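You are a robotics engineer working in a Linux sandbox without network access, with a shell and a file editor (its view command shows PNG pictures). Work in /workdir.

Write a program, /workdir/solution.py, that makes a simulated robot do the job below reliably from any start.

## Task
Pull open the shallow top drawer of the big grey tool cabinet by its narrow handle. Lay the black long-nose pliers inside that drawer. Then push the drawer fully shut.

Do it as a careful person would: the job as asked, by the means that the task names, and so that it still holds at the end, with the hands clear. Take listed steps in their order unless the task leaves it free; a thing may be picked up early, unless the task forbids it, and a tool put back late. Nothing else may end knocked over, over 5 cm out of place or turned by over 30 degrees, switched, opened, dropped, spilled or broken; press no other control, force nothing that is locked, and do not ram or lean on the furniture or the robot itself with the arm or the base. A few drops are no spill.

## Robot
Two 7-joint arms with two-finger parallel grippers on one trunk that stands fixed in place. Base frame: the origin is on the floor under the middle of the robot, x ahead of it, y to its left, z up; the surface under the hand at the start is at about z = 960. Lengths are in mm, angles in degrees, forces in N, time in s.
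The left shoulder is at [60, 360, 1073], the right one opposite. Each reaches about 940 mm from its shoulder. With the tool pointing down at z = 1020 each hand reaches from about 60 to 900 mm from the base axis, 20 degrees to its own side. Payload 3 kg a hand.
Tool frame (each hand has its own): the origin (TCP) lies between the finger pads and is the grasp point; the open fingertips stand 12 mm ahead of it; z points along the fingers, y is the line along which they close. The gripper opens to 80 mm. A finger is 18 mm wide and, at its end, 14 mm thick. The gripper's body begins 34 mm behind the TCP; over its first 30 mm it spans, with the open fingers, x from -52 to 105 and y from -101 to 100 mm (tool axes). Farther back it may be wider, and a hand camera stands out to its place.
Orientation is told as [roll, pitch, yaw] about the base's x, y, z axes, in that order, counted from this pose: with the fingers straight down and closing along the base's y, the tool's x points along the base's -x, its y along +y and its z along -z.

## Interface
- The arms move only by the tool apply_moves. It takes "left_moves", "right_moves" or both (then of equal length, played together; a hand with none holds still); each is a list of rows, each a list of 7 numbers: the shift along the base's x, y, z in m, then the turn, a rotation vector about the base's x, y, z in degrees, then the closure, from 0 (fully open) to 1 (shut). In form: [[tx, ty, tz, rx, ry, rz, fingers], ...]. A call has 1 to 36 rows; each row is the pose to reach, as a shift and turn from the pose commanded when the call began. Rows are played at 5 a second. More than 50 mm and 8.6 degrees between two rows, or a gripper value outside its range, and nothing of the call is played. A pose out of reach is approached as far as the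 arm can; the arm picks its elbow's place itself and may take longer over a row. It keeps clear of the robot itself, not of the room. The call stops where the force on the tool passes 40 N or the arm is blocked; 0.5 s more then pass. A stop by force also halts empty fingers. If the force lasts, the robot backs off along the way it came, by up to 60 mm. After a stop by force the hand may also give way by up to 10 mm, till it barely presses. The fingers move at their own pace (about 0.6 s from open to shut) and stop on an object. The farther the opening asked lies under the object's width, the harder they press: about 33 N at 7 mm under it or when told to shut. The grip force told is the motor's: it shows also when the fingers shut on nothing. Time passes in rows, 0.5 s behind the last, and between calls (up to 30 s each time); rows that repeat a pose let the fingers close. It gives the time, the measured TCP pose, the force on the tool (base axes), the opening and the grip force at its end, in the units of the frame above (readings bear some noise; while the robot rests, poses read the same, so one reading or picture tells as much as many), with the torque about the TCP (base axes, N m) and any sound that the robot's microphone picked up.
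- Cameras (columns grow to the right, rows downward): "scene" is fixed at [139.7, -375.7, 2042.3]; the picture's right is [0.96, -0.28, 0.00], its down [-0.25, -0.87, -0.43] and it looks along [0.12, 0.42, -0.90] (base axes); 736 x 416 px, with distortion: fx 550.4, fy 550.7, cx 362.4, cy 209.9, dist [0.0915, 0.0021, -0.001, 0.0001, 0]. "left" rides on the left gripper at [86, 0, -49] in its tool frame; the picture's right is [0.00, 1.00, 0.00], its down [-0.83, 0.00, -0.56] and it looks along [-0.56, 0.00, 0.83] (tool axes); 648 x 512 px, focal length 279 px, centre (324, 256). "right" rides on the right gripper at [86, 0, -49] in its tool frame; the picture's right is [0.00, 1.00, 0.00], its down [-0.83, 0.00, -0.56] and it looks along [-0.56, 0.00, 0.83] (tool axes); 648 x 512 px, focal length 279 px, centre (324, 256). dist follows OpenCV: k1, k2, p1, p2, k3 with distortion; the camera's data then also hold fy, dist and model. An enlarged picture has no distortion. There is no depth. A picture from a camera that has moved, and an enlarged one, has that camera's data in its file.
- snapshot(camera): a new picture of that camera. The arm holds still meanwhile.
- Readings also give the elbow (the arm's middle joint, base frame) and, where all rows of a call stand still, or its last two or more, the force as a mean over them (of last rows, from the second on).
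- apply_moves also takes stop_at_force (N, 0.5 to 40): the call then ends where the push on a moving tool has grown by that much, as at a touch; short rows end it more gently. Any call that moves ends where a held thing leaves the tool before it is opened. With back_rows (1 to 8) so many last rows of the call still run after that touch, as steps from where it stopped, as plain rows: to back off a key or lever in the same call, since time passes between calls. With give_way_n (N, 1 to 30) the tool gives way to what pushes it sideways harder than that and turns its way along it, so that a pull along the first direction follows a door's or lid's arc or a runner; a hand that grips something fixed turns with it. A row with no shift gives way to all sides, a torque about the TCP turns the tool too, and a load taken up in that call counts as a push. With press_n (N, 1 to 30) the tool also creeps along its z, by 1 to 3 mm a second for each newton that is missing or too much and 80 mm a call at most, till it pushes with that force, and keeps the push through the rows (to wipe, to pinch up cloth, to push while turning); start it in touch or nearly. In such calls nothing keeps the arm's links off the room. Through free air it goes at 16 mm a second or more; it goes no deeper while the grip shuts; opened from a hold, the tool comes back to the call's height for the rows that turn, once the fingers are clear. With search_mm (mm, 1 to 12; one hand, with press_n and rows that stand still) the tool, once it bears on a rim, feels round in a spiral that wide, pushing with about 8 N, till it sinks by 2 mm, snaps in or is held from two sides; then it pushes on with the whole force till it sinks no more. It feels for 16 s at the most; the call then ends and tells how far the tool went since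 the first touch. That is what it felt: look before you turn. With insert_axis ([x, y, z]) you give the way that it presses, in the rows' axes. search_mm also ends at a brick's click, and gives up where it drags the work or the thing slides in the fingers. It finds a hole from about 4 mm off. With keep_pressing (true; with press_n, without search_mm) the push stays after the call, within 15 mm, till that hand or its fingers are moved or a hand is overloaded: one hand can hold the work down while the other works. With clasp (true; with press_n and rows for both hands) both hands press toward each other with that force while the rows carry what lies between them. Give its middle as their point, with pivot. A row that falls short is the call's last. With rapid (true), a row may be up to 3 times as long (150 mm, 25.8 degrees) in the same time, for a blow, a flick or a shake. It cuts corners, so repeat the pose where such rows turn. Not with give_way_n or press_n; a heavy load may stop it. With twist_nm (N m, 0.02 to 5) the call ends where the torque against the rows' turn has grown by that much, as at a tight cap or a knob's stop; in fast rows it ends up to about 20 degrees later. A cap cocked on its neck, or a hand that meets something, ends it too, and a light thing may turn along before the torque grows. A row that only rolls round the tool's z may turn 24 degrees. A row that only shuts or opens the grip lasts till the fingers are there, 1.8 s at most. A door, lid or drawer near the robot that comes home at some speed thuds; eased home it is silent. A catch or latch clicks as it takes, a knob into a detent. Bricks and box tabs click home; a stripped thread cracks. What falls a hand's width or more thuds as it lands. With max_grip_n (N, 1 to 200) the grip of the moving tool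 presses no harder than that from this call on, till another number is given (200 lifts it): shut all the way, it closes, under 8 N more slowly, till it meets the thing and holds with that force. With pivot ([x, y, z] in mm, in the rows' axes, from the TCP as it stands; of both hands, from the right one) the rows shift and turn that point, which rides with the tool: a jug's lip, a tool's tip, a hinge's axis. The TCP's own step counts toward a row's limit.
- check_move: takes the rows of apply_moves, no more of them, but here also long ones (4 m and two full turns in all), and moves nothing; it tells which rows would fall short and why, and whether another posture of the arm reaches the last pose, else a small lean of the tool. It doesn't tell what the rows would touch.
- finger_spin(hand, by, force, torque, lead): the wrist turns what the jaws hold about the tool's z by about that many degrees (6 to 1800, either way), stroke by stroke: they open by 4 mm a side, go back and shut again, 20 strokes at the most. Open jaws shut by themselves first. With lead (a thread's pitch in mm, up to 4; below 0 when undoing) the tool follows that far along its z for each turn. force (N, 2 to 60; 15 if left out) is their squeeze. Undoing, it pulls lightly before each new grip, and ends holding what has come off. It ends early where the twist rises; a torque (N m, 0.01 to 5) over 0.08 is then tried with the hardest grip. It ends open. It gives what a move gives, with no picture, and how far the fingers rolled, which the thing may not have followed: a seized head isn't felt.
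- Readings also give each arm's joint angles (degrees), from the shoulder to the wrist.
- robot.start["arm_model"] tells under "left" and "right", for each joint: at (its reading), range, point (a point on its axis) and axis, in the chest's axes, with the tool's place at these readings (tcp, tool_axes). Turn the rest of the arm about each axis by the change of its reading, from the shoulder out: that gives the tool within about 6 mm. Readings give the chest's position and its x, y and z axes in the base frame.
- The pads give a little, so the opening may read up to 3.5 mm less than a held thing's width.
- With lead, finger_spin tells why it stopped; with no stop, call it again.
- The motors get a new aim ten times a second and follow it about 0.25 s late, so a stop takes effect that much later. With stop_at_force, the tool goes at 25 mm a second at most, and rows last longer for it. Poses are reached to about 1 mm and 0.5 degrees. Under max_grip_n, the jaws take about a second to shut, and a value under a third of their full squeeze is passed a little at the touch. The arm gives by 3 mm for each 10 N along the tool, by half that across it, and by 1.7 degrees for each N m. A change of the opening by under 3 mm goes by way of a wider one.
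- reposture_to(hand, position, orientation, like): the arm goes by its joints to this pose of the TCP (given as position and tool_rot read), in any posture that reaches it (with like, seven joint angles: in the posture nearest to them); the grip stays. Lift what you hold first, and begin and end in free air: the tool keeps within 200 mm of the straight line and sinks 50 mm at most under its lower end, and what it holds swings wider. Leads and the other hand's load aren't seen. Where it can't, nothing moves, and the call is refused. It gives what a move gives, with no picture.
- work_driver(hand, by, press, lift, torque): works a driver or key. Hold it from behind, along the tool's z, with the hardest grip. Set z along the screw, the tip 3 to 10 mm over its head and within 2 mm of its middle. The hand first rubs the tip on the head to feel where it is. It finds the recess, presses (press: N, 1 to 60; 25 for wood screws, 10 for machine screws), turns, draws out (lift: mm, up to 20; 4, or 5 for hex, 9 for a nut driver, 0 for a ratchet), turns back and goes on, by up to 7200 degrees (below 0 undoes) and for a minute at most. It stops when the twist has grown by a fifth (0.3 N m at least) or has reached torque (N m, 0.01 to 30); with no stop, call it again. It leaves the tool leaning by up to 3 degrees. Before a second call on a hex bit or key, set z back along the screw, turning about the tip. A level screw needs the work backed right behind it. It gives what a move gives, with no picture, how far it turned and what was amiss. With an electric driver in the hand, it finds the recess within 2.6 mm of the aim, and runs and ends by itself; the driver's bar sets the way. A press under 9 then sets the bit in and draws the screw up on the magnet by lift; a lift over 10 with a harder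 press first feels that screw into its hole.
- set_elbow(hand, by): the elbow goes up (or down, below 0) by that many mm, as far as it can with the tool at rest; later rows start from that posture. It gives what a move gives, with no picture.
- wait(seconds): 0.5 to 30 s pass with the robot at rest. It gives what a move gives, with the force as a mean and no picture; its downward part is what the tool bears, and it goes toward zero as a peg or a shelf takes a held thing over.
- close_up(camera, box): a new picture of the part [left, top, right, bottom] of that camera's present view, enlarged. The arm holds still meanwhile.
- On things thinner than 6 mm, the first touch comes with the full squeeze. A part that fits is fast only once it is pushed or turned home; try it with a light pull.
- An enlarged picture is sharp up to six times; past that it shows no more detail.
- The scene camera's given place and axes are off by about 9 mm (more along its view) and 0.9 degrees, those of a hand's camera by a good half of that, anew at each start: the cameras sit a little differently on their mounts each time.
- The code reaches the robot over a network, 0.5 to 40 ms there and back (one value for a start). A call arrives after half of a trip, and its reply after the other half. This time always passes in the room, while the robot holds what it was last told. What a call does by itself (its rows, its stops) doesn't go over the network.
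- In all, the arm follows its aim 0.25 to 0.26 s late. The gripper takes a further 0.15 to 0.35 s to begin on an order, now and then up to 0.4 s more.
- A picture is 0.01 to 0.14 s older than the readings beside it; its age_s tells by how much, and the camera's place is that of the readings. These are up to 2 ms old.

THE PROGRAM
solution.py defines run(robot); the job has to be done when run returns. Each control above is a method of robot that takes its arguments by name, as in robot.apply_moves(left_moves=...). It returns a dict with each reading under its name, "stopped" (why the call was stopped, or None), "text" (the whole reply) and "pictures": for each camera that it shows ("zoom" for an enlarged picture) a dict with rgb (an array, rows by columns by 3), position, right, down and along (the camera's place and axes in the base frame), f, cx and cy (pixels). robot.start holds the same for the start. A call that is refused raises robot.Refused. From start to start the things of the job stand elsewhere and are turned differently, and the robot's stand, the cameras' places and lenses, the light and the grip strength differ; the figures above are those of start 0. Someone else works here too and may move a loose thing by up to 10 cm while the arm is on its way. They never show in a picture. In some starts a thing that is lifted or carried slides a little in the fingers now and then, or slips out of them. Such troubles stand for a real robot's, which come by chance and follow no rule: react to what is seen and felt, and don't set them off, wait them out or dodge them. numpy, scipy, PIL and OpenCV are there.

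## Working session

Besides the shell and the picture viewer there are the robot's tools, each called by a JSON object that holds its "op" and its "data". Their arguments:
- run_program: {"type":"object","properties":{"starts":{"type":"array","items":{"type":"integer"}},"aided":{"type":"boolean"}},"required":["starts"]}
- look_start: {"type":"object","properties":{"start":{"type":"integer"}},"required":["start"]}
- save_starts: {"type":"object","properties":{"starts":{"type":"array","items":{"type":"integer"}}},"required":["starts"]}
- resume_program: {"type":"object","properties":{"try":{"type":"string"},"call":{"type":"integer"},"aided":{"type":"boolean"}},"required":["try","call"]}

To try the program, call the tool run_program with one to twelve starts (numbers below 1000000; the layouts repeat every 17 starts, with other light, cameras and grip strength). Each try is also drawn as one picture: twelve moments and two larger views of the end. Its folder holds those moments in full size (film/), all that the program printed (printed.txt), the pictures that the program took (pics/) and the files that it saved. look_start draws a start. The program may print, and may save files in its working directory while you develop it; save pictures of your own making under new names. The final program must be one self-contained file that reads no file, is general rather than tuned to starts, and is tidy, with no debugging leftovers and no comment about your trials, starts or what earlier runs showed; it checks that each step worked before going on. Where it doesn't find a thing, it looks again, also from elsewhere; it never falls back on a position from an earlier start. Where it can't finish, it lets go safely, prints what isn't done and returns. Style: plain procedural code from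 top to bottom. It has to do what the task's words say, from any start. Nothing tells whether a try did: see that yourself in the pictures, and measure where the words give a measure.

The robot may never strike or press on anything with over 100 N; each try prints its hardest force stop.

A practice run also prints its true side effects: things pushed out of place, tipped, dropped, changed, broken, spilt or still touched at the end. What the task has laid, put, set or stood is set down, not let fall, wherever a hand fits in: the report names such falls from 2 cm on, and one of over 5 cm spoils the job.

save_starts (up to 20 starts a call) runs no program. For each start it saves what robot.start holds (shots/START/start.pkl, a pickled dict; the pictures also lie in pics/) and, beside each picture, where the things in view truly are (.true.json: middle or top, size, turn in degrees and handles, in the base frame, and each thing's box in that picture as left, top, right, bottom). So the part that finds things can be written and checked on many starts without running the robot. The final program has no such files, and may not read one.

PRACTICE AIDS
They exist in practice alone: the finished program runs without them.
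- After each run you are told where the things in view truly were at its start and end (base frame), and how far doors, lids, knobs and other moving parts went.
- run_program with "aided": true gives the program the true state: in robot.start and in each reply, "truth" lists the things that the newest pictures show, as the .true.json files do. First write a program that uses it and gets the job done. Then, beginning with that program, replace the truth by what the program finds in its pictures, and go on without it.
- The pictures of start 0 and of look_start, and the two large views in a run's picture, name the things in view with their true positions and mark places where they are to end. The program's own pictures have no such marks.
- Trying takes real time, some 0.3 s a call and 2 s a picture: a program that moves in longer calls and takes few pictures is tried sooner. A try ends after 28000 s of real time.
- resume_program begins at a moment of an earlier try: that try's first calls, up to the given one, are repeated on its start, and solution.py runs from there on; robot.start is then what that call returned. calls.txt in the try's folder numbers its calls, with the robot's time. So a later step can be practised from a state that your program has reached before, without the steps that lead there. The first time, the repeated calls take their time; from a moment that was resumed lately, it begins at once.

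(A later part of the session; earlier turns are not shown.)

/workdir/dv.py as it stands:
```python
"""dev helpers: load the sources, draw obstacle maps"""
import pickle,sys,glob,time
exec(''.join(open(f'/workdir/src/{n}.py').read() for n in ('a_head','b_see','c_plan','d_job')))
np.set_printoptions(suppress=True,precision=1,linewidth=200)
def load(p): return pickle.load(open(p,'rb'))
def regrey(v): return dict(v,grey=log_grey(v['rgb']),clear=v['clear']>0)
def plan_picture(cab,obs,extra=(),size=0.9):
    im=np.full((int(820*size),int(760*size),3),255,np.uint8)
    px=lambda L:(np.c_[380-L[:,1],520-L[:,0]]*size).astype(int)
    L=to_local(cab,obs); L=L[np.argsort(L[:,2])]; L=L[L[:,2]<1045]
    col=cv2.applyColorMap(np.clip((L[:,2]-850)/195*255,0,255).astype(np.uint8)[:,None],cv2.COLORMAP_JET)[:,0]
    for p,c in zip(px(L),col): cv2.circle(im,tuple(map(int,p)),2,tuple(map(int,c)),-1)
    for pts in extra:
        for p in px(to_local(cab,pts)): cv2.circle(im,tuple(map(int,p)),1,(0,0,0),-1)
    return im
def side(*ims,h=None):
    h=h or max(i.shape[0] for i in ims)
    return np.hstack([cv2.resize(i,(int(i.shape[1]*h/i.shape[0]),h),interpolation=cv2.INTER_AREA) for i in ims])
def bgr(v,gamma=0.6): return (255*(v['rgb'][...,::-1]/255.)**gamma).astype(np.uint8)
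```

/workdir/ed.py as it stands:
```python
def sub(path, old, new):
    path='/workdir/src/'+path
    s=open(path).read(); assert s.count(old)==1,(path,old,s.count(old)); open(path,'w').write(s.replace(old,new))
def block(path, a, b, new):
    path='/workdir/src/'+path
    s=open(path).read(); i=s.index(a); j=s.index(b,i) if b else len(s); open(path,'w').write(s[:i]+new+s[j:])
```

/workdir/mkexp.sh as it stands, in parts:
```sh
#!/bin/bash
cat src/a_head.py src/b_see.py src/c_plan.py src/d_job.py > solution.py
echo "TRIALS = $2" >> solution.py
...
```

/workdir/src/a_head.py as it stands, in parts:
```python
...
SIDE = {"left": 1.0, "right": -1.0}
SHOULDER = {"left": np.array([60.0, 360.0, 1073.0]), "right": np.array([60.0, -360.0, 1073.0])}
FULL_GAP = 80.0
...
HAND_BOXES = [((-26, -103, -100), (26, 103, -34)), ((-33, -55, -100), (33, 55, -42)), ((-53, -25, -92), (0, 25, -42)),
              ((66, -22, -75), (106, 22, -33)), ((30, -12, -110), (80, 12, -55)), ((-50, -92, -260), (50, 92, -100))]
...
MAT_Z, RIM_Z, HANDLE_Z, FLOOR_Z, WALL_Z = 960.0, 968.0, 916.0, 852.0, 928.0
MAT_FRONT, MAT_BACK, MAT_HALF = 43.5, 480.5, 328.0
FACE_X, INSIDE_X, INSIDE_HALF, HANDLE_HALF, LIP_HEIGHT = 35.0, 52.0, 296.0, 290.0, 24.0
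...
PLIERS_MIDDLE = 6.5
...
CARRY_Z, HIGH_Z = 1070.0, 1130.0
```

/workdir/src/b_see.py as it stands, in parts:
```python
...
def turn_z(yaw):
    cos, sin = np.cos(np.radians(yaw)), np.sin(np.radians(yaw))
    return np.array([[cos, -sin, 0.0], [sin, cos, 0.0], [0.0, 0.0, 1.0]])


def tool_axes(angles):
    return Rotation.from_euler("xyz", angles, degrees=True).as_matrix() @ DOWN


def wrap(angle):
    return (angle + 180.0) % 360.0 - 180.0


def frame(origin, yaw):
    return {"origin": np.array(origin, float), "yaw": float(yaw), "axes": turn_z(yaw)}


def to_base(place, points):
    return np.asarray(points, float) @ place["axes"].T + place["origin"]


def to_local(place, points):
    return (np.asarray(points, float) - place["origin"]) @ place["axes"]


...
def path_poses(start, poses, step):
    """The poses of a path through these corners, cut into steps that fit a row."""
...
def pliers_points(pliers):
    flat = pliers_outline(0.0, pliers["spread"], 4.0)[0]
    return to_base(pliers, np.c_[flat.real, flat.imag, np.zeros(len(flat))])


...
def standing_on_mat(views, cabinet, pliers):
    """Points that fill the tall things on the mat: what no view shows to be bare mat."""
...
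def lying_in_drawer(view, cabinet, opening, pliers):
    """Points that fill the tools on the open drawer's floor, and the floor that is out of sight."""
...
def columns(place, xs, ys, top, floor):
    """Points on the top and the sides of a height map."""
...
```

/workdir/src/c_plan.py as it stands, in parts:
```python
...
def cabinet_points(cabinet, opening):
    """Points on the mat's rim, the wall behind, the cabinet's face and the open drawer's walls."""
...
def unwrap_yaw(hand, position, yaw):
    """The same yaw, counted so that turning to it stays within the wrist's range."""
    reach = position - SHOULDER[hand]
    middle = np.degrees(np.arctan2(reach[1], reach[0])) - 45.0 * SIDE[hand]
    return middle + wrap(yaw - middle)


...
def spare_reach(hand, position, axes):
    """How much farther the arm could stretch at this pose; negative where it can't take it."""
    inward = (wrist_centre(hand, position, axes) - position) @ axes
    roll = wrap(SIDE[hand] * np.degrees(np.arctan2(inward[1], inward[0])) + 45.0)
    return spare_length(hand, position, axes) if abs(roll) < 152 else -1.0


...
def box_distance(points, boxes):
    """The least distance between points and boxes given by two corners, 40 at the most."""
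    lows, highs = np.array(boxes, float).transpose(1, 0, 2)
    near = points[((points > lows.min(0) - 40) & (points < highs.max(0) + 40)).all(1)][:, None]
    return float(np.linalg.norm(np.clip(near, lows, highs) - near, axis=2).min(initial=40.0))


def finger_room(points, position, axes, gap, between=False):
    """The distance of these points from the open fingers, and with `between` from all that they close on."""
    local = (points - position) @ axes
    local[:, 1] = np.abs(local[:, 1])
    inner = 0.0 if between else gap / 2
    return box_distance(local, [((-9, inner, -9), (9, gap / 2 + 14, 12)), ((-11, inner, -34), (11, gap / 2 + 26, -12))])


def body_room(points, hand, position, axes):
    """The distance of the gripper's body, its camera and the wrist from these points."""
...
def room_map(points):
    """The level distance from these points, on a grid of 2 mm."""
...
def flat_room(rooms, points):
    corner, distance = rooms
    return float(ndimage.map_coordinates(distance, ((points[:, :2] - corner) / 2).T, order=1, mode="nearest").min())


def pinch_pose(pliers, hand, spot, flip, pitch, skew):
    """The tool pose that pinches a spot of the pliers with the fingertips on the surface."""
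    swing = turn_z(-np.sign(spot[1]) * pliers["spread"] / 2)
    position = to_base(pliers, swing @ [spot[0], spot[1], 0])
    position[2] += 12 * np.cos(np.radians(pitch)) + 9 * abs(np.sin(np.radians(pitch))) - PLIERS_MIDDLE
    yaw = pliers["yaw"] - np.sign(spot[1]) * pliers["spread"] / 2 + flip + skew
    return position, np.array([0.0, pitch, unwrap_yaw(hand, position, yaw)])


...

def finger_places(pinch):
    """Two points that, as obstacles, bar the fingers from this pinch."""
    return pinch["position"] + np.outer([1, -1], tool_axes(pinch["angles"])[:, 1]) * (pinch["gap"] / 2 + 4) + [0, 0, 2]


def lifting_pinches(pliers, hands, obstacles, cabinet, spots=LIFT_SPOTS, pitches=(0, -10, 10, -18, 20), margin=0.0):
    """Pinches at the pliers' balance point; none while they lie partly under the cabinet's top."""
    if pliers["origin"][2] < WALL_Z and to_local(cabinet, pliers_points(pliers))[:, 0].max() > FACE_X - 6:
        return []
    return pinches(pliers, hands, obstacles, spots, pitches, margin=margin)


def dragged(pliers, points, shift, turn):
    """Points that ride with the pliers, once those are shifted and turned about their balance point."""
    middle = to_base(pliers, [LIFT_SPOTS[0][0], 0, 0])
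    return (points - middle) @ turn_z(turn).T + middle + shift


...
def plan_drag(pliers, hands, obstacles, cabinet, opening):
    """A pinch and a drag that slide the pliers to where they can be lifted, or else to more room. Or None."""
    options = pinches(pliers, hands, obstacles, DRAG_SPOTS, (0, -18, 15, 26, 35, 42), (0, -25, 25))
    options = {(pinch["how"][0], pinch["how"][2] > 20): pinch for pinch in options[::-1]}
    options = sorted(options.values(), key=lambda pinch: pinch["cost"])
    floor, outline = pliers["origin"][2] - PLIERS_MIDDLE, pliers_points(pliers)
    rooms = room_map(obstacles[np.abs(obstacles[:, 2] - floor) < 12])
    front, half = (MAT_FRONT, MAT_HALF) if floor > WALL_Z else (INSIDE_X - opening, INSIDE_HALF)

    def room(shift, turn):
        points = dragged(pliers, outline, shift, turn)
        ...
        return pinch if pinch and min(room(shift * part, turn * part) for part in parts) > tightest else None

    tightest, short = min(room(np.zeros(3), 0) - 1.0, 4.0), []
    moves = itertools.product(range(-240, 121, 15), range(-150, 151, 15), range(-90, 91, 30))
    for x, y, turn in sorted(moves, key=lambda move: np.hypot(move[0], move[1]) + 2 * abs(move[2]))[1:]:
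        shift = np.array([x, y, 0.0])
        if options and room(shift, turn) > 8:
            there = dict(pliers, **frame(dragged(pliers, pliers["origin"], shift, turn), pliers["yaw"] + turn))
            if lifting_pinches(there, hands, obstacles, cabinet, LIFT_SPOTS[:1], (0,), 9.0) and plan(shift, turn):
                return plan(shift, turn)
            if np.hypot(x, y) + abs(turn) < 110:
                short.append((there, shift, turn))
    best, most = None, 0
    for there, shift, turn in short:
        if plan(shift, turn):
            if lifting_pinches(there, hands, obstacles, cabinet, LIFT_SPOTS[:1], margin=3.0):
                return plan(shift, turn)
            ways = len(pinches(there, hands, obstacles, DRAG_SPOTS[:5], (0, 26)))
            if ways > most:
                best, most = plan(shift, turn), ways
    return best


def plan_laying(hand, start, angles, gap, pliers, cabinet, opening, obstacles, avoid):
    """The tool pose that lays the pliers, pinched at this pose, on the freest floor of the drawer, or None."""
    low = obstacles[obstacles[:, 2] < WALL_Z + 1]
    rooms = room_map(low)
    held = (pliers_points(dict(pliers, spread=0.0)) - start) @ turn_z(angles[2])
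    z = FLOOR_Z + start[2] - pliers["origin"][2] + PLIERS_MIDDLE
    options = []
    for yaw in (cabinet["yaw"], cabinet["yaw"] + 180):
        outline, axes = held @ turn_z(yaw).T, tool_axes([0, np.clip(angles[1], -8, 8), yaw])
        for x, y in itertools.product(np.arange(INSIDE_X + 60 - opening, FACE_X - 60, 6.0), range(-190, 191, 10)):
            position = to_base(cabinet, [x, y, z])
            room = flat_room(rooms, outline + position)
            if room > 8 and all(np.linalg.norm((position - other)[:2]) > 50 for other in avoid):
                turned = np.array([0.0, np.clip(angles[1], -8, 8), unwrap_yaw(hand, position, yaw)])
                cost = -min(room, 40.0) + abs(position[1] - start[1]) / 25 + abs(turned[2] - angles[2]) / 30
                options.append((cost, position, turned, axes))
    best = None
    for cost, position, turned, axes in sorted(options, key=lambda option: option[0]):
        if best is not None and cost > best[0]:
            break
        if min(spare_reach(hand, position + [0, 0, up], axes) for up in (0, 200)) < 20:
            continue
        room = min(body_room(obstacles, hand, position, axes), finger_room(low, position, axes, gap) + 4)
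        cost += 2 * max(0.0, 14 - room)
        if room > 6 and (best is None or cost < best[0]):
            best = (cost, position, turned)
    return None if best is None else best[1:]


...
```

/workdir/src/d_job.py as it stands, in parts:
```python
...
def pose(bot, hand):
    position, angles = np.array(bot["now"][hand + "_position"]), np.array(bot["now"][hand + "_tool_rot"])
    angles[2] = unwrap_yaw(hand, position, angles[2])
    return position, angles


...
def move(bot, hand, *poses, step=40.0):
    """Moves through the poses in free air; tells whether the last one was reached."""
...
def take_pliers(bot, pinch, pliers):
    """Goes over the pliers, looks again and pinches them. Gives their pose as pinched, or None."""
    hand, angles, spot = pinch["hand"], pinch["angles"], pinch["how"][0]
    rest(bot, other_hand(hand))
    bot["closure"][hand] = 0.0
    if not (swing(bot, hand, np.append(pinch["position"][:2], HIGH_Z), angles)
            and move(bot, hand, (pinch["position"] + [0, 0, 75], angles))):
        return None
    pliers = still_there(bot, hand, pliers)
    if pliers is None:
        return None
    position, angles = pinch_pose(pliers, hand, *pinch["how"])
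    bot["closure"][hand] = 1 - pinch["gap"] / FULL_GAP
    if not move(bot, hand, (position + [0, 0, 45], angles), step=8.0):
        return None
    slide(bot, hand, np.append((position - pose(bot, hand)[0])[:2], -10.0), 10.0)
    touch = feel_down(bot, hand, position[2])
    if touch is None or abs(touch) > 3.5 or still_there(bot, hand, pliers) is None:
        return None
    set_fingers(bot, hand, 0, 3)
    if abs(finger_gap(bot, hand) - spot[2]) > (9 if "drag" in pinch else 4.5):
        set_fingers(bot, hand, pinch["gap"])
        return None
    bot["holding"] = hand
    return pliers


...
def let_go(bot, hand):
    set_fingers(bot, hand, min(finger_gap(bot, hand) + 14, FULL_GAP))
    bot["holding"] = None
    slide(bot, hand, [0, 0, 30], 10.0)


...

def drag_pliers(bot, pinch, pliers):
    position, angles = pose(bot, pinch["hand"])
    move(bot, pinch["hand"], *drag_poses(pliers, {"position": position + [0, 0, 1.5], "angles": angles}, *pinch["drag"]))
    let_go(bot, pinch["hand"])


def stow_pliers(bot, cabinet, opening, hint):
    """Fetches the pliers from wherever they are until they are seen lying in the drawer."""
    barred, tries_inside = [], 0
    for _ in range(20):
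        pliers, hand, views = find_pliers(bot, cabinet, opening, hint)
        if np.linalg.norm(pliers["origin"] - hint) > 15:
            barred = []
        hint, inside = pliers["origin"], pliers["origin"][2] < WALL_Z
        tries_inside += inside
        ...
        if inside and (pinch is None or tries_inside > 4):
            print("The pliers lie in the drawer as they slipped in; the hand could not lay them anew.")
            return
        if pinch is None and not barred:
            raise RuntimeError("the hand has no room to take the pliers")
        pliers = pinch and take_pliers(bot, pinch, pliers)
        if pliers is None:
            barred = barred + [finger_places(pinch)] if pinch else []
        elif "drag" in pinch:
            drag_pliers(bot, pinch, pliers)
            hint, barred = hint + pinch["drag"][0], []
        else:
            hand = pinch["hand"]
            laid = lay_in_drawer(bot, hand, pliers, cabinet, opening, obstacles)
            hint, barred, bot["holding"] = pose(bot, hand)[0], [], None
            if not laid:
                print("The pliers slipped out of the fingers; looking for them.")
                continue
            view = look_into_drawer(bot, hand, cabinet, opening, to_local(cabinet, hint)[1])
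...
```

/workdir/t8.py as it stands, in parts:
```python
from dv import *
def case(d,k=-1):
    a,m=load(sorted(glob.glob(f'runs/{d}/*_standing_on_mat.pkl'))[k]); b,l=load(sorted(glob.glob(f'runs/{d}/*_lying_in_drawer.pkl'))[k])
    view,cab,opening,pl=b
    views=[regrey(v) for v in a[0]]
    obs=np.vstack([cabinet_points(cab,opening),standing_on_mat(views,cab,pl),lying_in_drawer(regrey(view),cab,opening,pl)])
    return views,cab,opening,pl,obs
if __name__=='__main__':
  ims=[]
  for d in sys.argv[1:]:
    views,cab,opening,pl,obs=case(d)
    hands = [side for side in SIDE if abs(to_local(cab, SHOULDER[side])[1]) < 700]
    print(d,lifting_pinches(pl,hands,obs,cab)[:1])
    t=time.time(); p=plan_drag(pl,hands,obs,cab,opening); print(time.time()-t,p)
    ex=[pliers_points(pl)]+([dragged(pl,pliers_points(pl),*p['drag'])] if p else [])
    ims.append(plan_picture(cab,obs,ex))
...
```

View /workdir/v1.png

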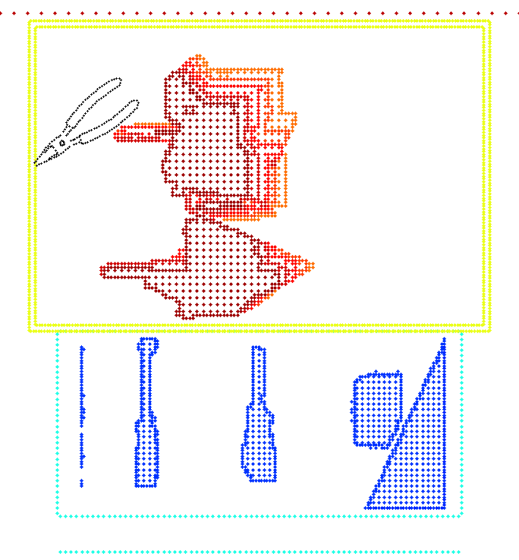

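```bash
cd /workdir && cp -r src src_017 && python - <<'E'
from ed import *
block('a_head.py','# Places to pinch the pliers','CARRY_Z, HIGH_Z','''# Places to pinch the pliers: along them, across them, slant of the sides, width, cost.
# The first lie near the balance point. The others have parallel sides, so a leaning hand can't squeeze them out.
LIFT_SPOTS = [(-41, 0, 0, 51, 0.0), (-56, 20.2, -9, 14, 0.3), (-56, -20.2, 9, 14, 0.3), (-36, 0, 0, 49, 0.6)]
DRAG_SPOTS = [(6, 0, 0, 23, 0.0), (-88, 0, 0, 58, 0.2), (-58, 20.5, -8, 14, 0.3), (-58, -20.5, 8, 14, 0.3),
              (-88, 22.3, 2, 14, 0.3), (-88, -22.3, -2, 14, 0.3), (-110, 20.6, 6, 14, 0.6), (-110, -20.6, -6, 14, 0.6),
              (15, 0, 0, 23, 0.8), (26, 0, 0, 22, 4.0)]
''')
print(open('src/a_head.py').read()[-700:])
E
cat ed.py
```

```text
.6), (-2.5, 2.5), (-3.6, 0)],
]
PLIERS_MIDDLE = 6.5
PLIERS_SEEN = 0.52
# Places to pinch the pliers: along them, across them, slant of the sides, width, cost.
# The first lie near the balance point. The others have parallel sides, so a leaning hand can't squeeze them out.
LIFT_SPOTS = [(-41, 0, 0, 51, 0.0), (-56, 20.2, -9, 14, 0.3), (-56, -20.2, 9, 14, 0.3), (-36, 0, 0, 49, 0.6)]
DRAG_SPOTS = [(6, 0, 0, 23, 0.0), (-88, 0, 0, 58, 0.2), (-58, 20.5, -8, 14, 0.3), (-58, -20.5, 8, 14, 0.3),
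              (-88, 22.3, 2, 14, 0.3), (-88, -22.3, -2, 14, 0.3), (-110, 20.6, 6, 14, 0.6), (-110, -20.6, -6, 14, 0.6),
              (15, 0, 0, 23, 0.8), (26, 0, 0, 22, 4.0)]
CARRY_Z, HIGH_Z = 1070.0, 1130.0

def sub(path, old, new):
    path='/workdir/src/'+path
    s=open(path).read(); assert s.count(old)==1,(path,old,s.count(old)); open(path,'w').write(s.replace(old,new))
def block(path, a, b, new):
    path='/workdir/src/'+path
    s=open(path).read(); i=s.index(a); j=s.index(b,i) if b else len(s); open(path,'w').write(s[:i]+new+s[j:])
```

```bash
cd /workdir && python - <<'E'
from ed import *
block('c_plan.py','def pinch_pose(','def finger_places(','''def pinch_pose(pliers, hand, spot, flip, pitch):
    """The tool pose that pinches a spot of the pliers with the fingertips on the surface."""
    hinge = -np.sign(spot[1]) * pliers["spread"] / 2
    position = to_base(pliers, turn_z(hinge) @ [spot[0], spot[1], 0])
    position[2] += 12 * np.cos(np.radians(pitch)) + 9 * abs(np.sin(np.radians(pitch))) - PLIERS_MIDDLE
    return position, np.array([0.0, pitch, unwrap_yaw(hand, position, pliers["yaw"] + hinge + spot[2] + flip)])


def pinches(pliers, hands, obstacles, spots, pitches, margin=0.0):
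    """The ways to pinch the pliers that are in reach and touch nothing else, the best first."""
    outline = pliers_points(pliers)
    around = obstacles[np.abs(obstacles - pliers["origin"]).max(1) < 230]
    found = []
    for hand, spot, flip, pitch in itertools.product(hands, spots, (0, 180), pitches):
        position, angles = pinch_pose(pliers, hand, spot, flip, pitch)
        axes = tool_axes(angles)
        reach = min(spare_reach(hand, position, axes), spare_reach(hand, position + [0, 0, 70], axes))
        if reach < 6 + 2 * margin or box_distance((outline - position) @ axes, HAND_BOXES) < 4 + PLIERS_MIDDLE:
            continue
        body = body_room(obstacles, hand, position, axes)
        if body < 9 + margin:
            continue
        gaps = [min(spot[3] + extra, FULL_GAP) for extra in (10, 14, 20, 26)]
        rooms = [min(finger_room(outline, position, axes, gap) + 1.5,
                     finger_room(around, position, axes, gap, True), 9.0) for gap in gaps]
        if max(rooms) < 4:
            continue
        turned = abs(angles[2] - unwrap_yaw(hand, position, 0.0)) / 400
        cost = (spot[4] + abs(pitch) / 45 + turned + 0.3 * (hand != hands[0]) + (9 - max(rooms)) / 5
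                + max(0.0, 28 - body) / 10 + max(0.0, 30 - reach) / 20)
        found.append({"cost": cost, "hand": hand, "how": (spot, flip, pitch), "gap": gaps[np.argmax(rooms)],
                      "position": position, "angles": angles})
    return sorted(found, key=lambda pinch: pinch["cost"])


''')
block('c_plan.py','def lifting_pinches(','def dragged(','''def lifting_pinches(pliers, hands, obstacles, cabinet, margin=0.0):
    """Upright pinches near the pliers' balance point; none while they lie partly under the cabinet's top."""
    if pliers["origin"][2] < WALL_Z and to_local(cabinet, pliers_points(pliers))[:, 0].max() > FACE_X - 6:
        return []
    return pinches(pliers, hands, obstacles, LIFT_SPOTS, (0,), margin)


''')
sub('c_plan.py','(0, -18, 15, 26, 35, 42), (0, -25, 25))','(0, -10, -18, 15, 26, 35, 42))')
sub('c_plan.py','LIFT_SPOTS[:1], (0,), 9.0)','9.0)')
sub('c_plan.py','LIFT_SPOTS[:1], margin=3.0)','3.0)')
sub('c_plan.py','DRAG_SPOTS[:5], (0, 26)','DRAG_SPOTS[:6], (0, 26)')
sub('d_job.py','spot[2]) > (9','spot[3]) > (9')
E
cat > mc.py <<'E'
from dv import *
from t8 import case
import os
LAY={0:(601,-130,592,161,-180,-68),1:(601,-130,734,67,157,-224),2:(751,-480,916,-246,170,-588),3:(701,-130,820,166,9,-65),4:(751,-80,950,165,-169,-173),5:(701,-180,706,113,174,-88),6:(751,-180,744,-6,-173,-244),7:(701,-180,804,106,14,-80),8:(601,-130,703,104,147,-164),9:(751,-130,788,111,-147,-140),10:(701,-180,771,74,35,-227),11:(701,-130,681,59,74,-212),12:(701,-130,821,121,-4,-129),13:(701,-130,767,110,63,-202),14:(751,-180,716,75,-178,-190),15:(651,-130,689,154,-4,-63),16:(751,-130,732,104,22,-139)}
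if not os.path.exists('/tmp/cloud.pkl'):
    views,cab,opening,pl,obs=case('017_start5')
    pickle.dump((to_local(cab,standing_on_mat(views,cab,pl))-[0,92,0], to_local(cab,lying_in_drawer(views[0],cab,opening,pl))+[opening,0,0]),open('/tmp/cloud.pkl','wb'))
TALL,TOOLS=load('/tmp/cloud.pkl')
TOOLS=TOOLS[TOOLS[:,1]>-215]
def world(k):
    dx,yc,px,py,yaw,by=LAY[k]
    cab=frame([dx-165.5,yc,0],0); opening=min(290,cab['origin'][0]-180)
    tall=to_base(cab,TALL+[0,by-yc,0])
    obs=np.vstack([cabinet_points(cab,opening),tall,to_base(cab,TOOLS-[opening,0,0])])
    pl=dict(frame(np.array([px,py,966.5])+turn_z(yaw)@[37.5,9.5,0],yaw),spread=0.0)
    return cab,opening,obs,pl,tall
def solve(pl,cab,opening,obs):
    hands=[s for s in sorted(SIDE,key=lambda h:np.linalg.norm(pl['origin']-SHOULDER[h])) if abs(to_local(cab,SHOULDER[s])[1])<700]
    steps=[]
    for _ in range(5):
        o=lifting_pinches(pl,hands,obs,cab)
        if o: return steps+[f"L{o[0]['hand'][0]}{o[0]['how'][0][0]}"],True
        p=plan_drag(pl,hands,obs,cab,opening)
        if p is None: return steps,False
        steps.append(f"D{p['hand'][0]}{p['how'][0][0]}p{p['how'][2]}({p['drag'][0][0]:.0f},{p['drag'][0][1]:.0f},{p['drag'][1]})")
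        pl=dict(pl,**frame(dragged(pl,pl['origin'],*p['drag']),pl['yaw']+p['drag'][1]))
    return steps,False
def moved(k,rng):
    cab,opening,obs,pl,tall=world(k); rooms=room_map(tall)
    while True:
        a=rng.uniform(0,6.283); r=rng.uniform(30,100); sh=np.array([r*np.cos(a),r*np.sin(a),0]); t=rng.uniform(-20,20)
        q=dict(pl,**frame(dragged(pl,pl['origin'],sh,t),pl['yaw']+t)); P=pliers_points(q); L=to_local(cab,P)
        if L[:,0].min()>MAT_FRONT and L[:,0].max()<MAT_BACK and np.abs(L[:,1]).max()<MAT_HALF and flat_room(rooms,P)>2: return q
if __name__=='__main__':
    n=int(sys.argv[1]); fails=[]
    for k in (map(int,sys.argv[2:]) if sys.argv[2:] else range(17)):
        cab,opening,obs,pl,tall=world(k); t=time.time()
        base=solve(pl,cab,opening,obs); t=time.time()-t
        rng=np.random.default_rng(k); bad=0; nd=0
        for i in range(n):
            q=moved(k,rng); s,ok=solve(q,cab,opening,obs); nd+=len(s)-1
            if not ok: bad+=1; fails.append((k,q,s))
        print(k,base,f"{t:.1f}s fails {bad}/{n} drags {nd}",flush=True)
    pickle.dump(fails,open('/tmp/fails.pkl','wb'))
    for k,q,s in fails: print(k,q['origin'],round(q['yaw']),s)
E
time python mc.py 12
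```

```text
0 (['Dl-88p0(0,-15,0)', 'Ll-56'], True) 1.0s fails 0/12 drags 2
1 (['Ll-41'], True) 0.0s fails 0/12 drags 5
2 (['Dr6p-18(-105,0,0)', 'Lr-41'], True) 1.0s fails 0/12 drags 11
3 (['Dl-88p0(-30,-15,0)', 'Ll-56'], True) 0.6s fails 0/12 drags 7
4 (['Dl6p35(-165,0,0)', 'Ll-41'], True) 2.3s fails 1/12 drags 10
5 (['Dl-110p-10(0,-15,0)', 'Ll-56'], True) 0.8s fails 0/12 drags 5
6 (['Lr-41'], True) 0.0s fails 0/12 drags 7
7 (['Dl-88p0(-30,0,0)', 'Ll-56'], True) 0.7s fails 4/12 drags 0
8 (['Ll-41'], True) 0.0s fails 0/12 drags 0
9 (['Ll-56'], True) 0.0s fails 3/12 drags 4
10 (['Ll-41'], True) 0.0s fails 0/12 drags 1
11 (['Ll-41'], True) 0.0s fails 0/12 drags 0
12 (['Ll-56'], True) 0.0s fails 0/12 drags 9
13 (['Ll-41'], True) 0.0s fails 0/12 drags 2
14 (['Ll-56'], True) 0.0s fails 0/12 drags 5
15 (['Ll-56'], True) 0.0s fails 0/12 drags 2
16 (['Ll-41'], True) 0.0s fails 0/12 drags 0
4 [931.9  98.5 966.5] -154 []
7 [902.2  87.8 966.5] 15 []
7 [748.  116.  966.5] 8 []
7 [867.5 113.8 966.5] 31 []
7 [817.5  64.1 966.5] 33 []
9 [859.1  75.6 966.5] -128 []
9 [791.3 -24.6 966.5] -128 []
9 [834.9  14.8 966.5] -139 []
real	1m37.895s
user	1m34.027s
sys	0m2.011s
```

```bash
cd /workdir && cat > mcv.py <<'E'
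from mc import *
F=load('/tmp/fails.pkl')[:8]; ims=[]
for k,q,s in F:
    cab,opening,obs,pl,tall=world(k)
    hands=[s for s in SIDE if abs(to_local(cab,SHOULDER[s])[1])<700]
    o=pinches(q,hands,obs,DRAG_SPOTS,(0,-10,-18,15,26,35,42))
    print(k,q['origin'],round(q['yaw']),len(o),[(p['hand'][0],p['how'][0][:2],p['how'][1:]) for p in o[:4]])
    ims.append(plan_picture(cab,obs,[pliers_points(q)])[:460,:430])
while len(ims)%4: ims.append(ims[0]*0)
cv2.imwrite('v1.png',cv2.resize(np.vstack([np.hstack(ims[i:i+4]) for i in range(0,len(ims),4)]),None,fx=.75,fy=.75,interpolation=cv2.INTER_AREA))
E
python mcv.py
```

```text
4 [931.9  98.5 966.5] -154 0 []
7 [902.2  87.8 966.5] 15 0 []
7 [748.  116.  966.5] 8 0 []
7 [867.5 113.8 966.5] 31 0 []
7 [817.5  64.1 966.5] 33 0 []
9 [859.1  75.6 966.5] -128 0 []
9 [791.3 -24.6 966.5] -128 0 []
9 [834.9  14.8 966.5] -139 0 []
```

View /workdir/v1.png

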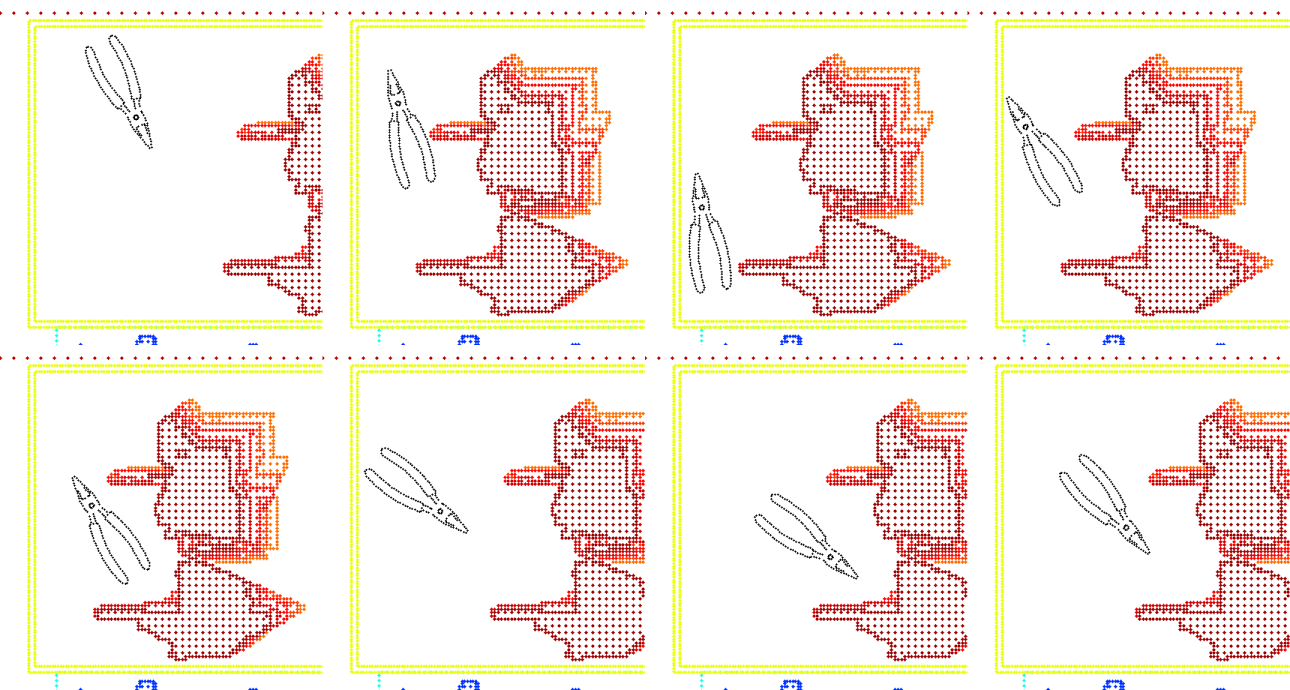

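```bash
cd /workdir && python - <<'E'
import json,glob
seen=set()
for f in glob.glob('shots/7/pics/*.true.json'):
    t=json.load(open(f)); t = t if isinstance(t,list) else t.get('things',t)
    for x in t:
        if x['name'] in('hand brush','dustpan','long-nose pliers') and x['name'] not in seen: seen.add(x['name']); print(x)
E
python - <<'E'
import sys; sys.path.insert(0,'/workdir')
from dv import *
a,m=load(sorted(glob.glob('/workdir/runs/017_start7/*_standing_on_mat.pkl'))[0])
vs=a[0]; print(len(vs))
cv2.imwrite('/workdir/v1.png',np.vstack([side(*[bgr(v) for v in vs[:2]]),side(*[bgr(v) for v in (vs[2],vs[-1])])]))
E
```

```text
{'name': 'long-nose pliers', 'centre': [804.0, 106.0, 966.0], 'size': [175.0, 41.0, 13.0], 'yaw': 14.0, 'tilt': 0, 'foot_top_z': [959.0, 973.0], 'box': [300, 87, 323, 133]}
{'name': 'hand brush', 'centre': [660.0, -80.0, 999.0], 'size': [284.0, 36.0, 78.0], 'yaw': -90.0, 'tilt': 0, 'foot_top_z': [960.0, 1038.0], 'handles': [[660.0, 5.0, 1023.0]], 'box': [336, 132, 419, 147]}
{'name': 'dustpan', 'centre': [860.0, -130.0, 992.0], 'size': [343.0, 245.0, 64.0], 'yaw': -90.0, 'tilt': 0, 'foot_top_z': [960.0, 1024.0], 'handles': [[860.0, -11.0, 1009.0]], 'box': [328, 48, 439, 125]}
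3
```

View /workdir/v1.png

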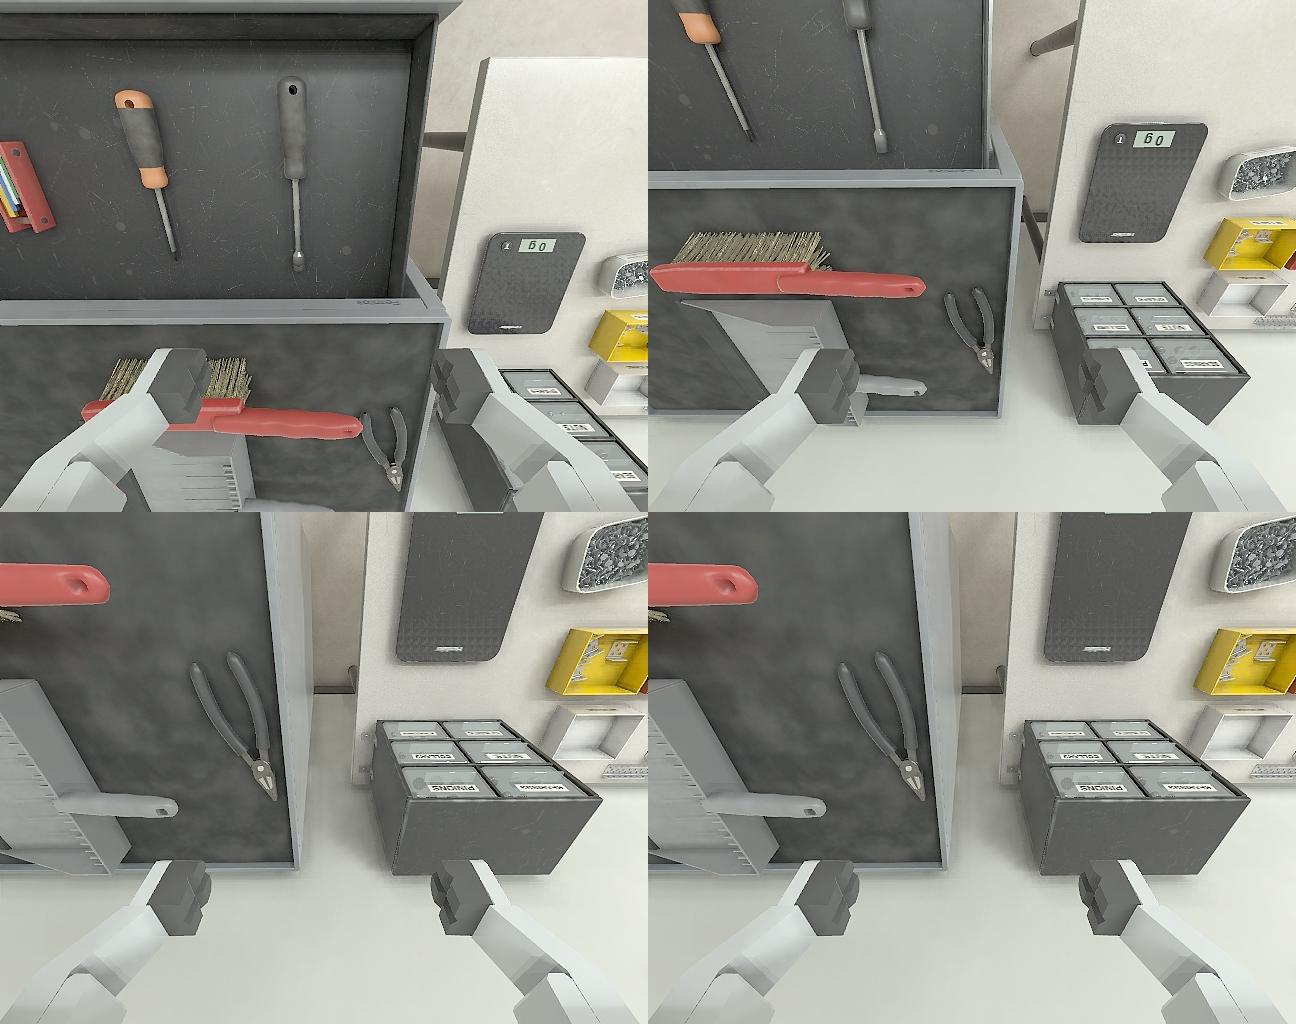

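```bash
cd /workdir && python - <<'E'
s=open('mc.py').read()
s=s.replace("TOOLS=TOOLS[TOOLS[:,1]>-215]",'''TOOLS=TOOLS[TOOLS[:,1]>-215]
if os.environ.get('TIGHT'):
    xs,ys=np.arange(40,480,5.),np.arange(-320,320,5.); X,Y=np.meshgrid(xs,ys,indexing='ij'); top=np.zeros(X.shape)
    top[(abs(X-124.5)<26)&(Y>-146)&(Y<45)]=1040; top[(abs(X-124.5)<16)&(Y>0)&(Y<146)]=1040
    top[(abs(X-324.5)<122)&(Y>-225)&(Y<24)]=1030; top[(abs(X-324.5)<17)&(Y>0)&(Y<125)]=1030
    TALL=columns(frame([0,0,0],0),xs,ys,top,MAT_Z)''')
open('mc.py','w').write(s)
E
(TIGHT=1 python mc.py 30 0 3 5 7 15 > /tmp/a.txt; ) & (sleep 2; TIGHT=1 python mc.py 30 2 4 6 9 12 14 > /tmp/b.txt); wait; cat /tmp/a.txt /tmp/b.txt
```

```text
0 (['Dl-88p0(0,-15,0)', 'Ll-56'], True) 1.0s fails 0/30 drags 3
3 (['Dl-58p35(-15,-30,0)', 'Ll-56'], True) 0.6s fails 2/30 drags 17
5 (['Dl-110p-10(0,-15,0)', 'Ll-56'], True) 0.7s fails 1/30 drags 9
7 (['Dl-88p0(0,-15,0)', 'Ll-56'], True) 0.3s fails 7/30 drags 8
15 (['Ll-56'], True) 0.0s fails 1/30 drags 14
3 [915.  155.1 966.5] 19 []
3 [938.  159.  966.5] 19 []
5 [640.2 128.3 966.5] 160 []
7 [748.  116.  966.5] 8 []
7 [867.5 113.8 966.5] 31 []
7 [817.5  64.1 966.5] 33 []
7 [787.7  61.7 966.5] 1 []
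7 [897.7 107.1 966.5] 26 []
7 [818.1  45.4 966.5] 30 []
7 [815.1  37.7 966.5] 32 []
15 [660.6 177.8 966.5] 8 ['Dl-110p-18(15,-45,-30)', 'Dl-110p-18(0,-15,0)', 'Dl-88p26(0,15,0)', 'Dl-110p-18(0,-15,0)', 'Dl-88p26(0,15,0)']
2 (['Dr6p-18(-105,0,0)', 'Lr-41'], True) 1.0s fails 0/30 drags 27
4 (['Dl6p35(-165,0,0)', 'Ll-41'], True) 2.3s fails 3/30 drags 24
6 (['Lr-56'], True) 0.0s fails 0/30 drags 20
9 (['Ll-56'], True) 0.0s fails 3/30 drags 16
12 (['Ll-56'], True) 0.0s fails 0/30 drags 20
14 (['Ll-56'], True) 0.0s fails 0/30 drags 15
4 [931.9  98.5 966.5] -154 []
4 [920.1  53.7 966.5] -164 []
4 [937.9  48.6 966.5] -163 []
9 [859.1  75.6 966.5] -128 []
9 [791.3 -24.6 966.5] -128 []
9 [834.9  14.8 966.5] -139 []
```

```bash
cd /workdir && cat > mcs.py <<'E'
from mc import *
import re
cases=[]
for l in open('/tmp/a.txt').readlines()+open('/tmp/b.txt').readlines():
    m=re.match(r'(\d+) \[\s*([\d.]+)\s+(-?[\d.]+)\s+966.5\] (-?\d+)',l)
    if m: cases.append((int(m[1]),dict(frame([float(m[2]),float(m[3]),966.5],int(m[4])),spread=0.0)))
pickle.dump(cases,open('/tmp/cases.pkl','wb'))
for k,q in cases:
    cab,opening,obs,pl,tall=world(k)
    hands=[s for s in SIDE if abs(to_local(cab,SHOULDER[s])[1])<700]
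    out=[]
    for sk in (0,15,-15,30,-30,45,-45,60,-60):
        spots=[(a,b,c+sk,w+abs(sk)*(0.4 if b==0 else 0.15),e) for a,b,c,w,e in DRAG_SPOTS]
        o=pinches(q,hands,obs,spots,(0,-10,-18,15,26,35,42))
        if o: out.append(f"{sk}:"+",".join(sorted({f"{p['how'][0][0]}{'s' if p['how'][0][1] else ''}" for p in o})))
    print(k,q['origin'][:2],q['yaw'],out)
E
TIGHT=1 python mcs.py
```

```text
3 [915.  155.1] 19.0 ['-15:-110s,-88,-88s', '-30:-110s,-58s,-88,-88s', '45:-110s', '-45:-110s,-88s']
3 [938. 159.] 19.0 ['-30:-110s,-88,-88s', '-45:-110s,-88s']
5 [640.2 128.3] 160.0 ['0:-110s', '15:-110s', '30:-110s', '-45:-88s']
7 [748. 116.] 8.0 []
7 [867.5 113.8] 31.0 ['-15:-110s,-58s,-88,-88s', '-30:-110s,-58s,-88s', '45:-110s,-88s', '-45:-58s,-88s']
7 [817.5  64.1] 33.0 ['-45:15', '-60:26']
7 [787.7  61.7] 1.0 ['15:-58s', '-30:6']
7 [897.7 107.1] 26.0 ['-15:-110s', '-30:-110s,-58s,-88s', '45:-110s', '-45:-110s,-58s']
7 [818.1  45.4] 30.0 []
7 [815.1  37.7] 32.0 []
15 [660.6 177.8] 8.0 ['0:-110s', '15:-110s,-58s', '-15:-110s,-88s', '30:-58s', '-30:-110s,-88s', '45:-88s']
4 [931.9  98.5] -154.0 ['-15:15,26', '-30:15,26,6', '-45:15,26']
4 [920.1  53.7] -164.0 ['-30:15,26,6', '-45:15,26']
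4 [937.9  48.6] -163.0 ['-30:26', '-45:26']
9 [859.1  75.6] -128.0 ['-15:-88s', '-30:-88s,26', '-45:15,26']
9 [791.3 -24.6] -128.0 ['30:-58s', '-30:-110s,-58s,-88,-88s', '-45:-110s,-88s']
9 [834.9  14.8] -139.0 ['-30:-110s,6', '-45:-110s,-88s']
```

```bash
cd /workdir && python - <<'E'
from ed import *
sub('c_plan.py','def pinch_pose(pliers, hand, spot, flip, pitch):','def pinch_pose(pliers, hand, spot, flip, pitch, skew=0):')
sub('c_plan.py','spot[2] + flip)])','spot[2] + flip + skew)])')
sub('c_plan.py','def pinches(pliers, hands, obstacles, spots, pitches, margin=0.0):','def pinches(pliers, hands, obstacles, spots, pitches=(0,), skews=(0,), margin=0.0):')
sub('c_plan.py','''    for hand, spot, flip, pitch in itertools.product(hands, spots, (0, 180), pitches):
        position, angles = pinch_pose(pliers, hand, spot, flip, pitch)''','''    for hand, *how in itertools.product(hands, spots, (0, 180), pitches, skews):
        spot, _, pitch, skew = how
        position, angles = pinch_pose(pliers, hand, *how)''')
sub('c_plan.py','(10, 14, 20, 26)]','(10, 14, 20, 26, 36)[:4 + bool(skew)]]')
sub('c_plan.py','abs(pitch) / 45 + turned','abs(pitch) / 45 + abs(skew) / 20 + turned')
sub('c_plan.py','"how": (spot, flip, pitch),','"how": how,')
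sub('c_plan.py','LIFT_SPOTS, (0,), margin)','LIFT_SPOTS, margin=margin)')
block('c_plan.py','def dragged(','def plan_laying(','''def dragging_pinches(pliers, hands, obstacles, skews):
    """The best pinch of each kind to drag with. A skewed one turns the pliers into line as it shuts."""
    options = pinches(pliers, hands, obstacles, DRAG_SPOTS, (0, -10, -18, 15, 26, 35, 42), skews)
    kinds = {(pinch["hand"], *pinch["how"][:2], pinch["how"][2] > 20, pinch["how"][3]): pinch for pinch in options[::-1]}
    for pinch in kinds.values():
        position, angles = pinch_pose(pliers, pinch["hand"], *pinch["how"][:3])
        pinch["held"] = (pliers_points(pliers) - position) @ tool_axes(angles)
    return sorted(kinds.values(), key=lambda pinch: pinch["cost"])[:24]


def drag_end(pinch, goal):
    position, angles = pinch_pose(goal, pinch["hand"], *pinch["how"][:3])
    return position, pinch["angles"] + wrap(angles - pinch["angles"])


def first_drag(options, goals, obstacles, fits):
    """The first goal to which one of these pinches can drag the pliers, together with that pinch. Or None."""
    for goal in goals if options else ():
        for pinch in options:
            hand = pinch["hand"]
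            for position, angles in path_poses(drag_end(pinch, goal), [(pinch["position"], pinch["angles"])], 9.0):
                axes = tool_axes(angles)
                if (abs(unwrap_yaw(hand, position, angles[2]) - angles[2]) > 1 or spare_reach(hand, position, axes) < 5
                        or not fits(pinch["held"] @ axes.T + position) or body_room(obstacles, hand, position, axes) < 8.5
                        or finger_room(obstacles, position, axes, pinch["gap"]) < 3):
                    break
            else:
                return dict(pinch, goal=goal)
    return None


def plan_drag(pliers, hands, obstacles, cabinet, opening):
    """A pinch that slides the pliers to where they can be lifted, or else to where a second drag can. Or None."""
    floor = pliers["origin"][2] - PLIERS_MIDDLE
    rooms = room_map(obstacles[np.abs(obstacles[:, 2] - floor) < 12])
    front, half = (MAT_FRONT, MAT_HALF) if floor > WALL_Z else (INSIDE_X - opening, INSIDE_HALF)

    def room(points):
        x, y, _ = to_local(cabinet, points).T
        return min(flat_room(rooms, points), x.min() - front, MAT_BACK - x.max(), half - np.abs(y).max())

    def fits(points):
        return room(points) > tightest

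    @functools.cache
    def lift_margin(k):
        return next((margin for margin in (9, 3) if lifting_pinches(places[k], hands, obstacles, cabinet, margin)), 0)

    def goals(margin):
        return (place for k, place in enumerate(places) if lift_margin(k) == margin)

    tightest, middle = min(room(pliers_points(pliers)) - 1.0, 4.0), to_base(pliers, [LIFT_SPOTS[0][0], 0, 0])
    moves = itertools.product(range(-240, 121, 15), range(-150, 151, 15), range(-80, 81, 20))
    places = [dict(pliers, **frame(turn_z(turn) @ (pliers["origin"] - middle) + middle + [x, y, 0], pliers["yaw"] + turn))
              for x, y, turn in sorted(moves, key=lambda move: np.hypot(*move[:2]) + 2 * abs(move[2]))[1:]]
    places = [place for place in places if room(pliers_points(place)) > 8]
    options = []
    for skews in ((0,), (-15, 15, -30, 30, -45, 45)):
        more = dragging_pinches(pliers, hands, obstacles, skews)
        plan = first_drag(more, itertools.islice(itertools.chain(goals(9), goals(3)), 250), obstacles, fits)
        if plan:
            return plan
        options += more
    halfway = filter(None, (first_drag(options, [place], obstacles, fits) for place in places[:400]))
    for plan in itertools.islice(halfway, 0, 80, 2):
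        onward = dragging_pinches(plan["goal"], hands, obstacles, (0,))
        if first_drag(onward, itertools.islice(goals(9), 0, 120, 3), obstacles, fits):
            return plan
    return None


''')
sub('d_job.py','(9 if "drag" in pinch else 4.5)','(9 + abs(pinch["how"][3]) / 3 if "goal" in pinch else 4.5)')
block('d_job.py','def drag_pliers(','def stow_pliers(','''def drag_pliers(bot, pinch):
    hand = pinch["hand"]
    start, angles = pose(bot, hand)
    position, turned = drag_end(pinch, pinch["goal"])
    move(bot, hand, (start + [0, 0, 1.5], angles), (np.append(position[:2], start[2] + 1.5), turned), step=12.0)
    let_go(bot, hand)


''')
sub('d_job.py','''        elif "drag" in pinch:
            drag_pliers(bot, pinch, pliers)
            hint, barred = hint + pinch["drag"][0], []''','''        elif "goal" in pinch:
            drag_pliers(bot, pinch)
            hint, barred = pinch["goal"]["origin"], []''')
s=open('mc.py').read()
a=s.index("        steps.append(f\"D"); b=s.index("    return steps,False\ndef moved")
s=s[:a]+'''        d=p['goal']['origin']-pl['origin']
        steps.append(f"D{p['hand'][0]}{p['how'][0][0]}{'s' if p['how'][0][1] else ''}p{p['how'][2]}k{p['how'][3]}({d[0]:.0f},{d[1]:.0f},{p['goal']['yaw']-pl['yaw']:.0f})")
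        pl=p['goal']
'''+s[b:]
open('mc.py','w').write(s)
E
cat > mcc.py <<'E'
from mc import *
for k,q in load('/tmp/cases.pkl')[int(sys.argv[1])::2]:
    cab,opening,obs,pl,tall=world(k); t=time.time()
    print(k,q['origin'][:2],q['yaw'],solve(q,cab,opening,obs),f"{time.time()-t:.0f}s",flush=True)
E
(TIGHT=1 python mcc.py 0 > /tmp/a2.txt 2>&1 & TIGHT=1 python mcc.py 1 > /tmp/b2.txt 2>&1; wait); cat /tmp/a2.txt /tmp/b2.txt
```

```text
3 [915.  155.1] 19.0 (['Dl-88sp15k-30(-75,0,0)', 'Ll-56'], True) 4s
5 [640.2 128.3] 160.0 (['Dl-110sp0k15(45,-15,0)', 'Ll-56'], True) 8s
7 [867.5 113.8] 31.0 (['Dl-58sp15k-30(-45,-15,0)', 'Ll-56'], True) 4s
7 [787.7  61.7] 1.0 ([], False) 7s
7 [818.1  45.4] 30.0 ([], False) 4s
15 [660.6 177.8] 8.0 (['Dl-110sp-10k-15(77,-120,-80)', 'Ll-56'], True) 18s
4 [920.1  53.7] -164.0 (['Dl15p42k-30(-165,90,0)', 'Ll-41'], True) 10s
9 [859.1  75.6] -128.0 (['Dl-88sp35k-15(-105,0,0)', 'Ll-41'], True) 4s
9 [834.9  14.8] -139.0 (['Dl-110sp42k-30(-90,45,0)', 'Ll-41'], True) 5s
3 [938. 159.] 19.0 (['Dl-110sp-10k-45(-120,0,0)', 'Ll-56'], True) 4s
7 [748. 116.] 8.0 ([], False) 5s
7 [817.5  64.1] 33.0 (['Dl15p35k-45(-9,18,-40)', 'Ll-56'], True) 5s
7 [897.7 107.1] 26.0 (['Dl-58sp15k-45(-75,0,0)', 'Ll-56'], True) 3s
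7 [815.1  37.7] 32.0 ([], False) 4s
4 [931.9  98.5] -154.0 (['Dl15p42k-30(-180,30,0)', 'Ll-41'], True) 11s
4 [937.9  48.6] -163.0 (['Dl26p42k-45(-180,105,0)', 'Ll-41'], True) 12s
9 [791.3 -24.6] -128.0 (['Dl-58sp42k30(-32,38,20)', 'Ll-56'], True) 5s
```

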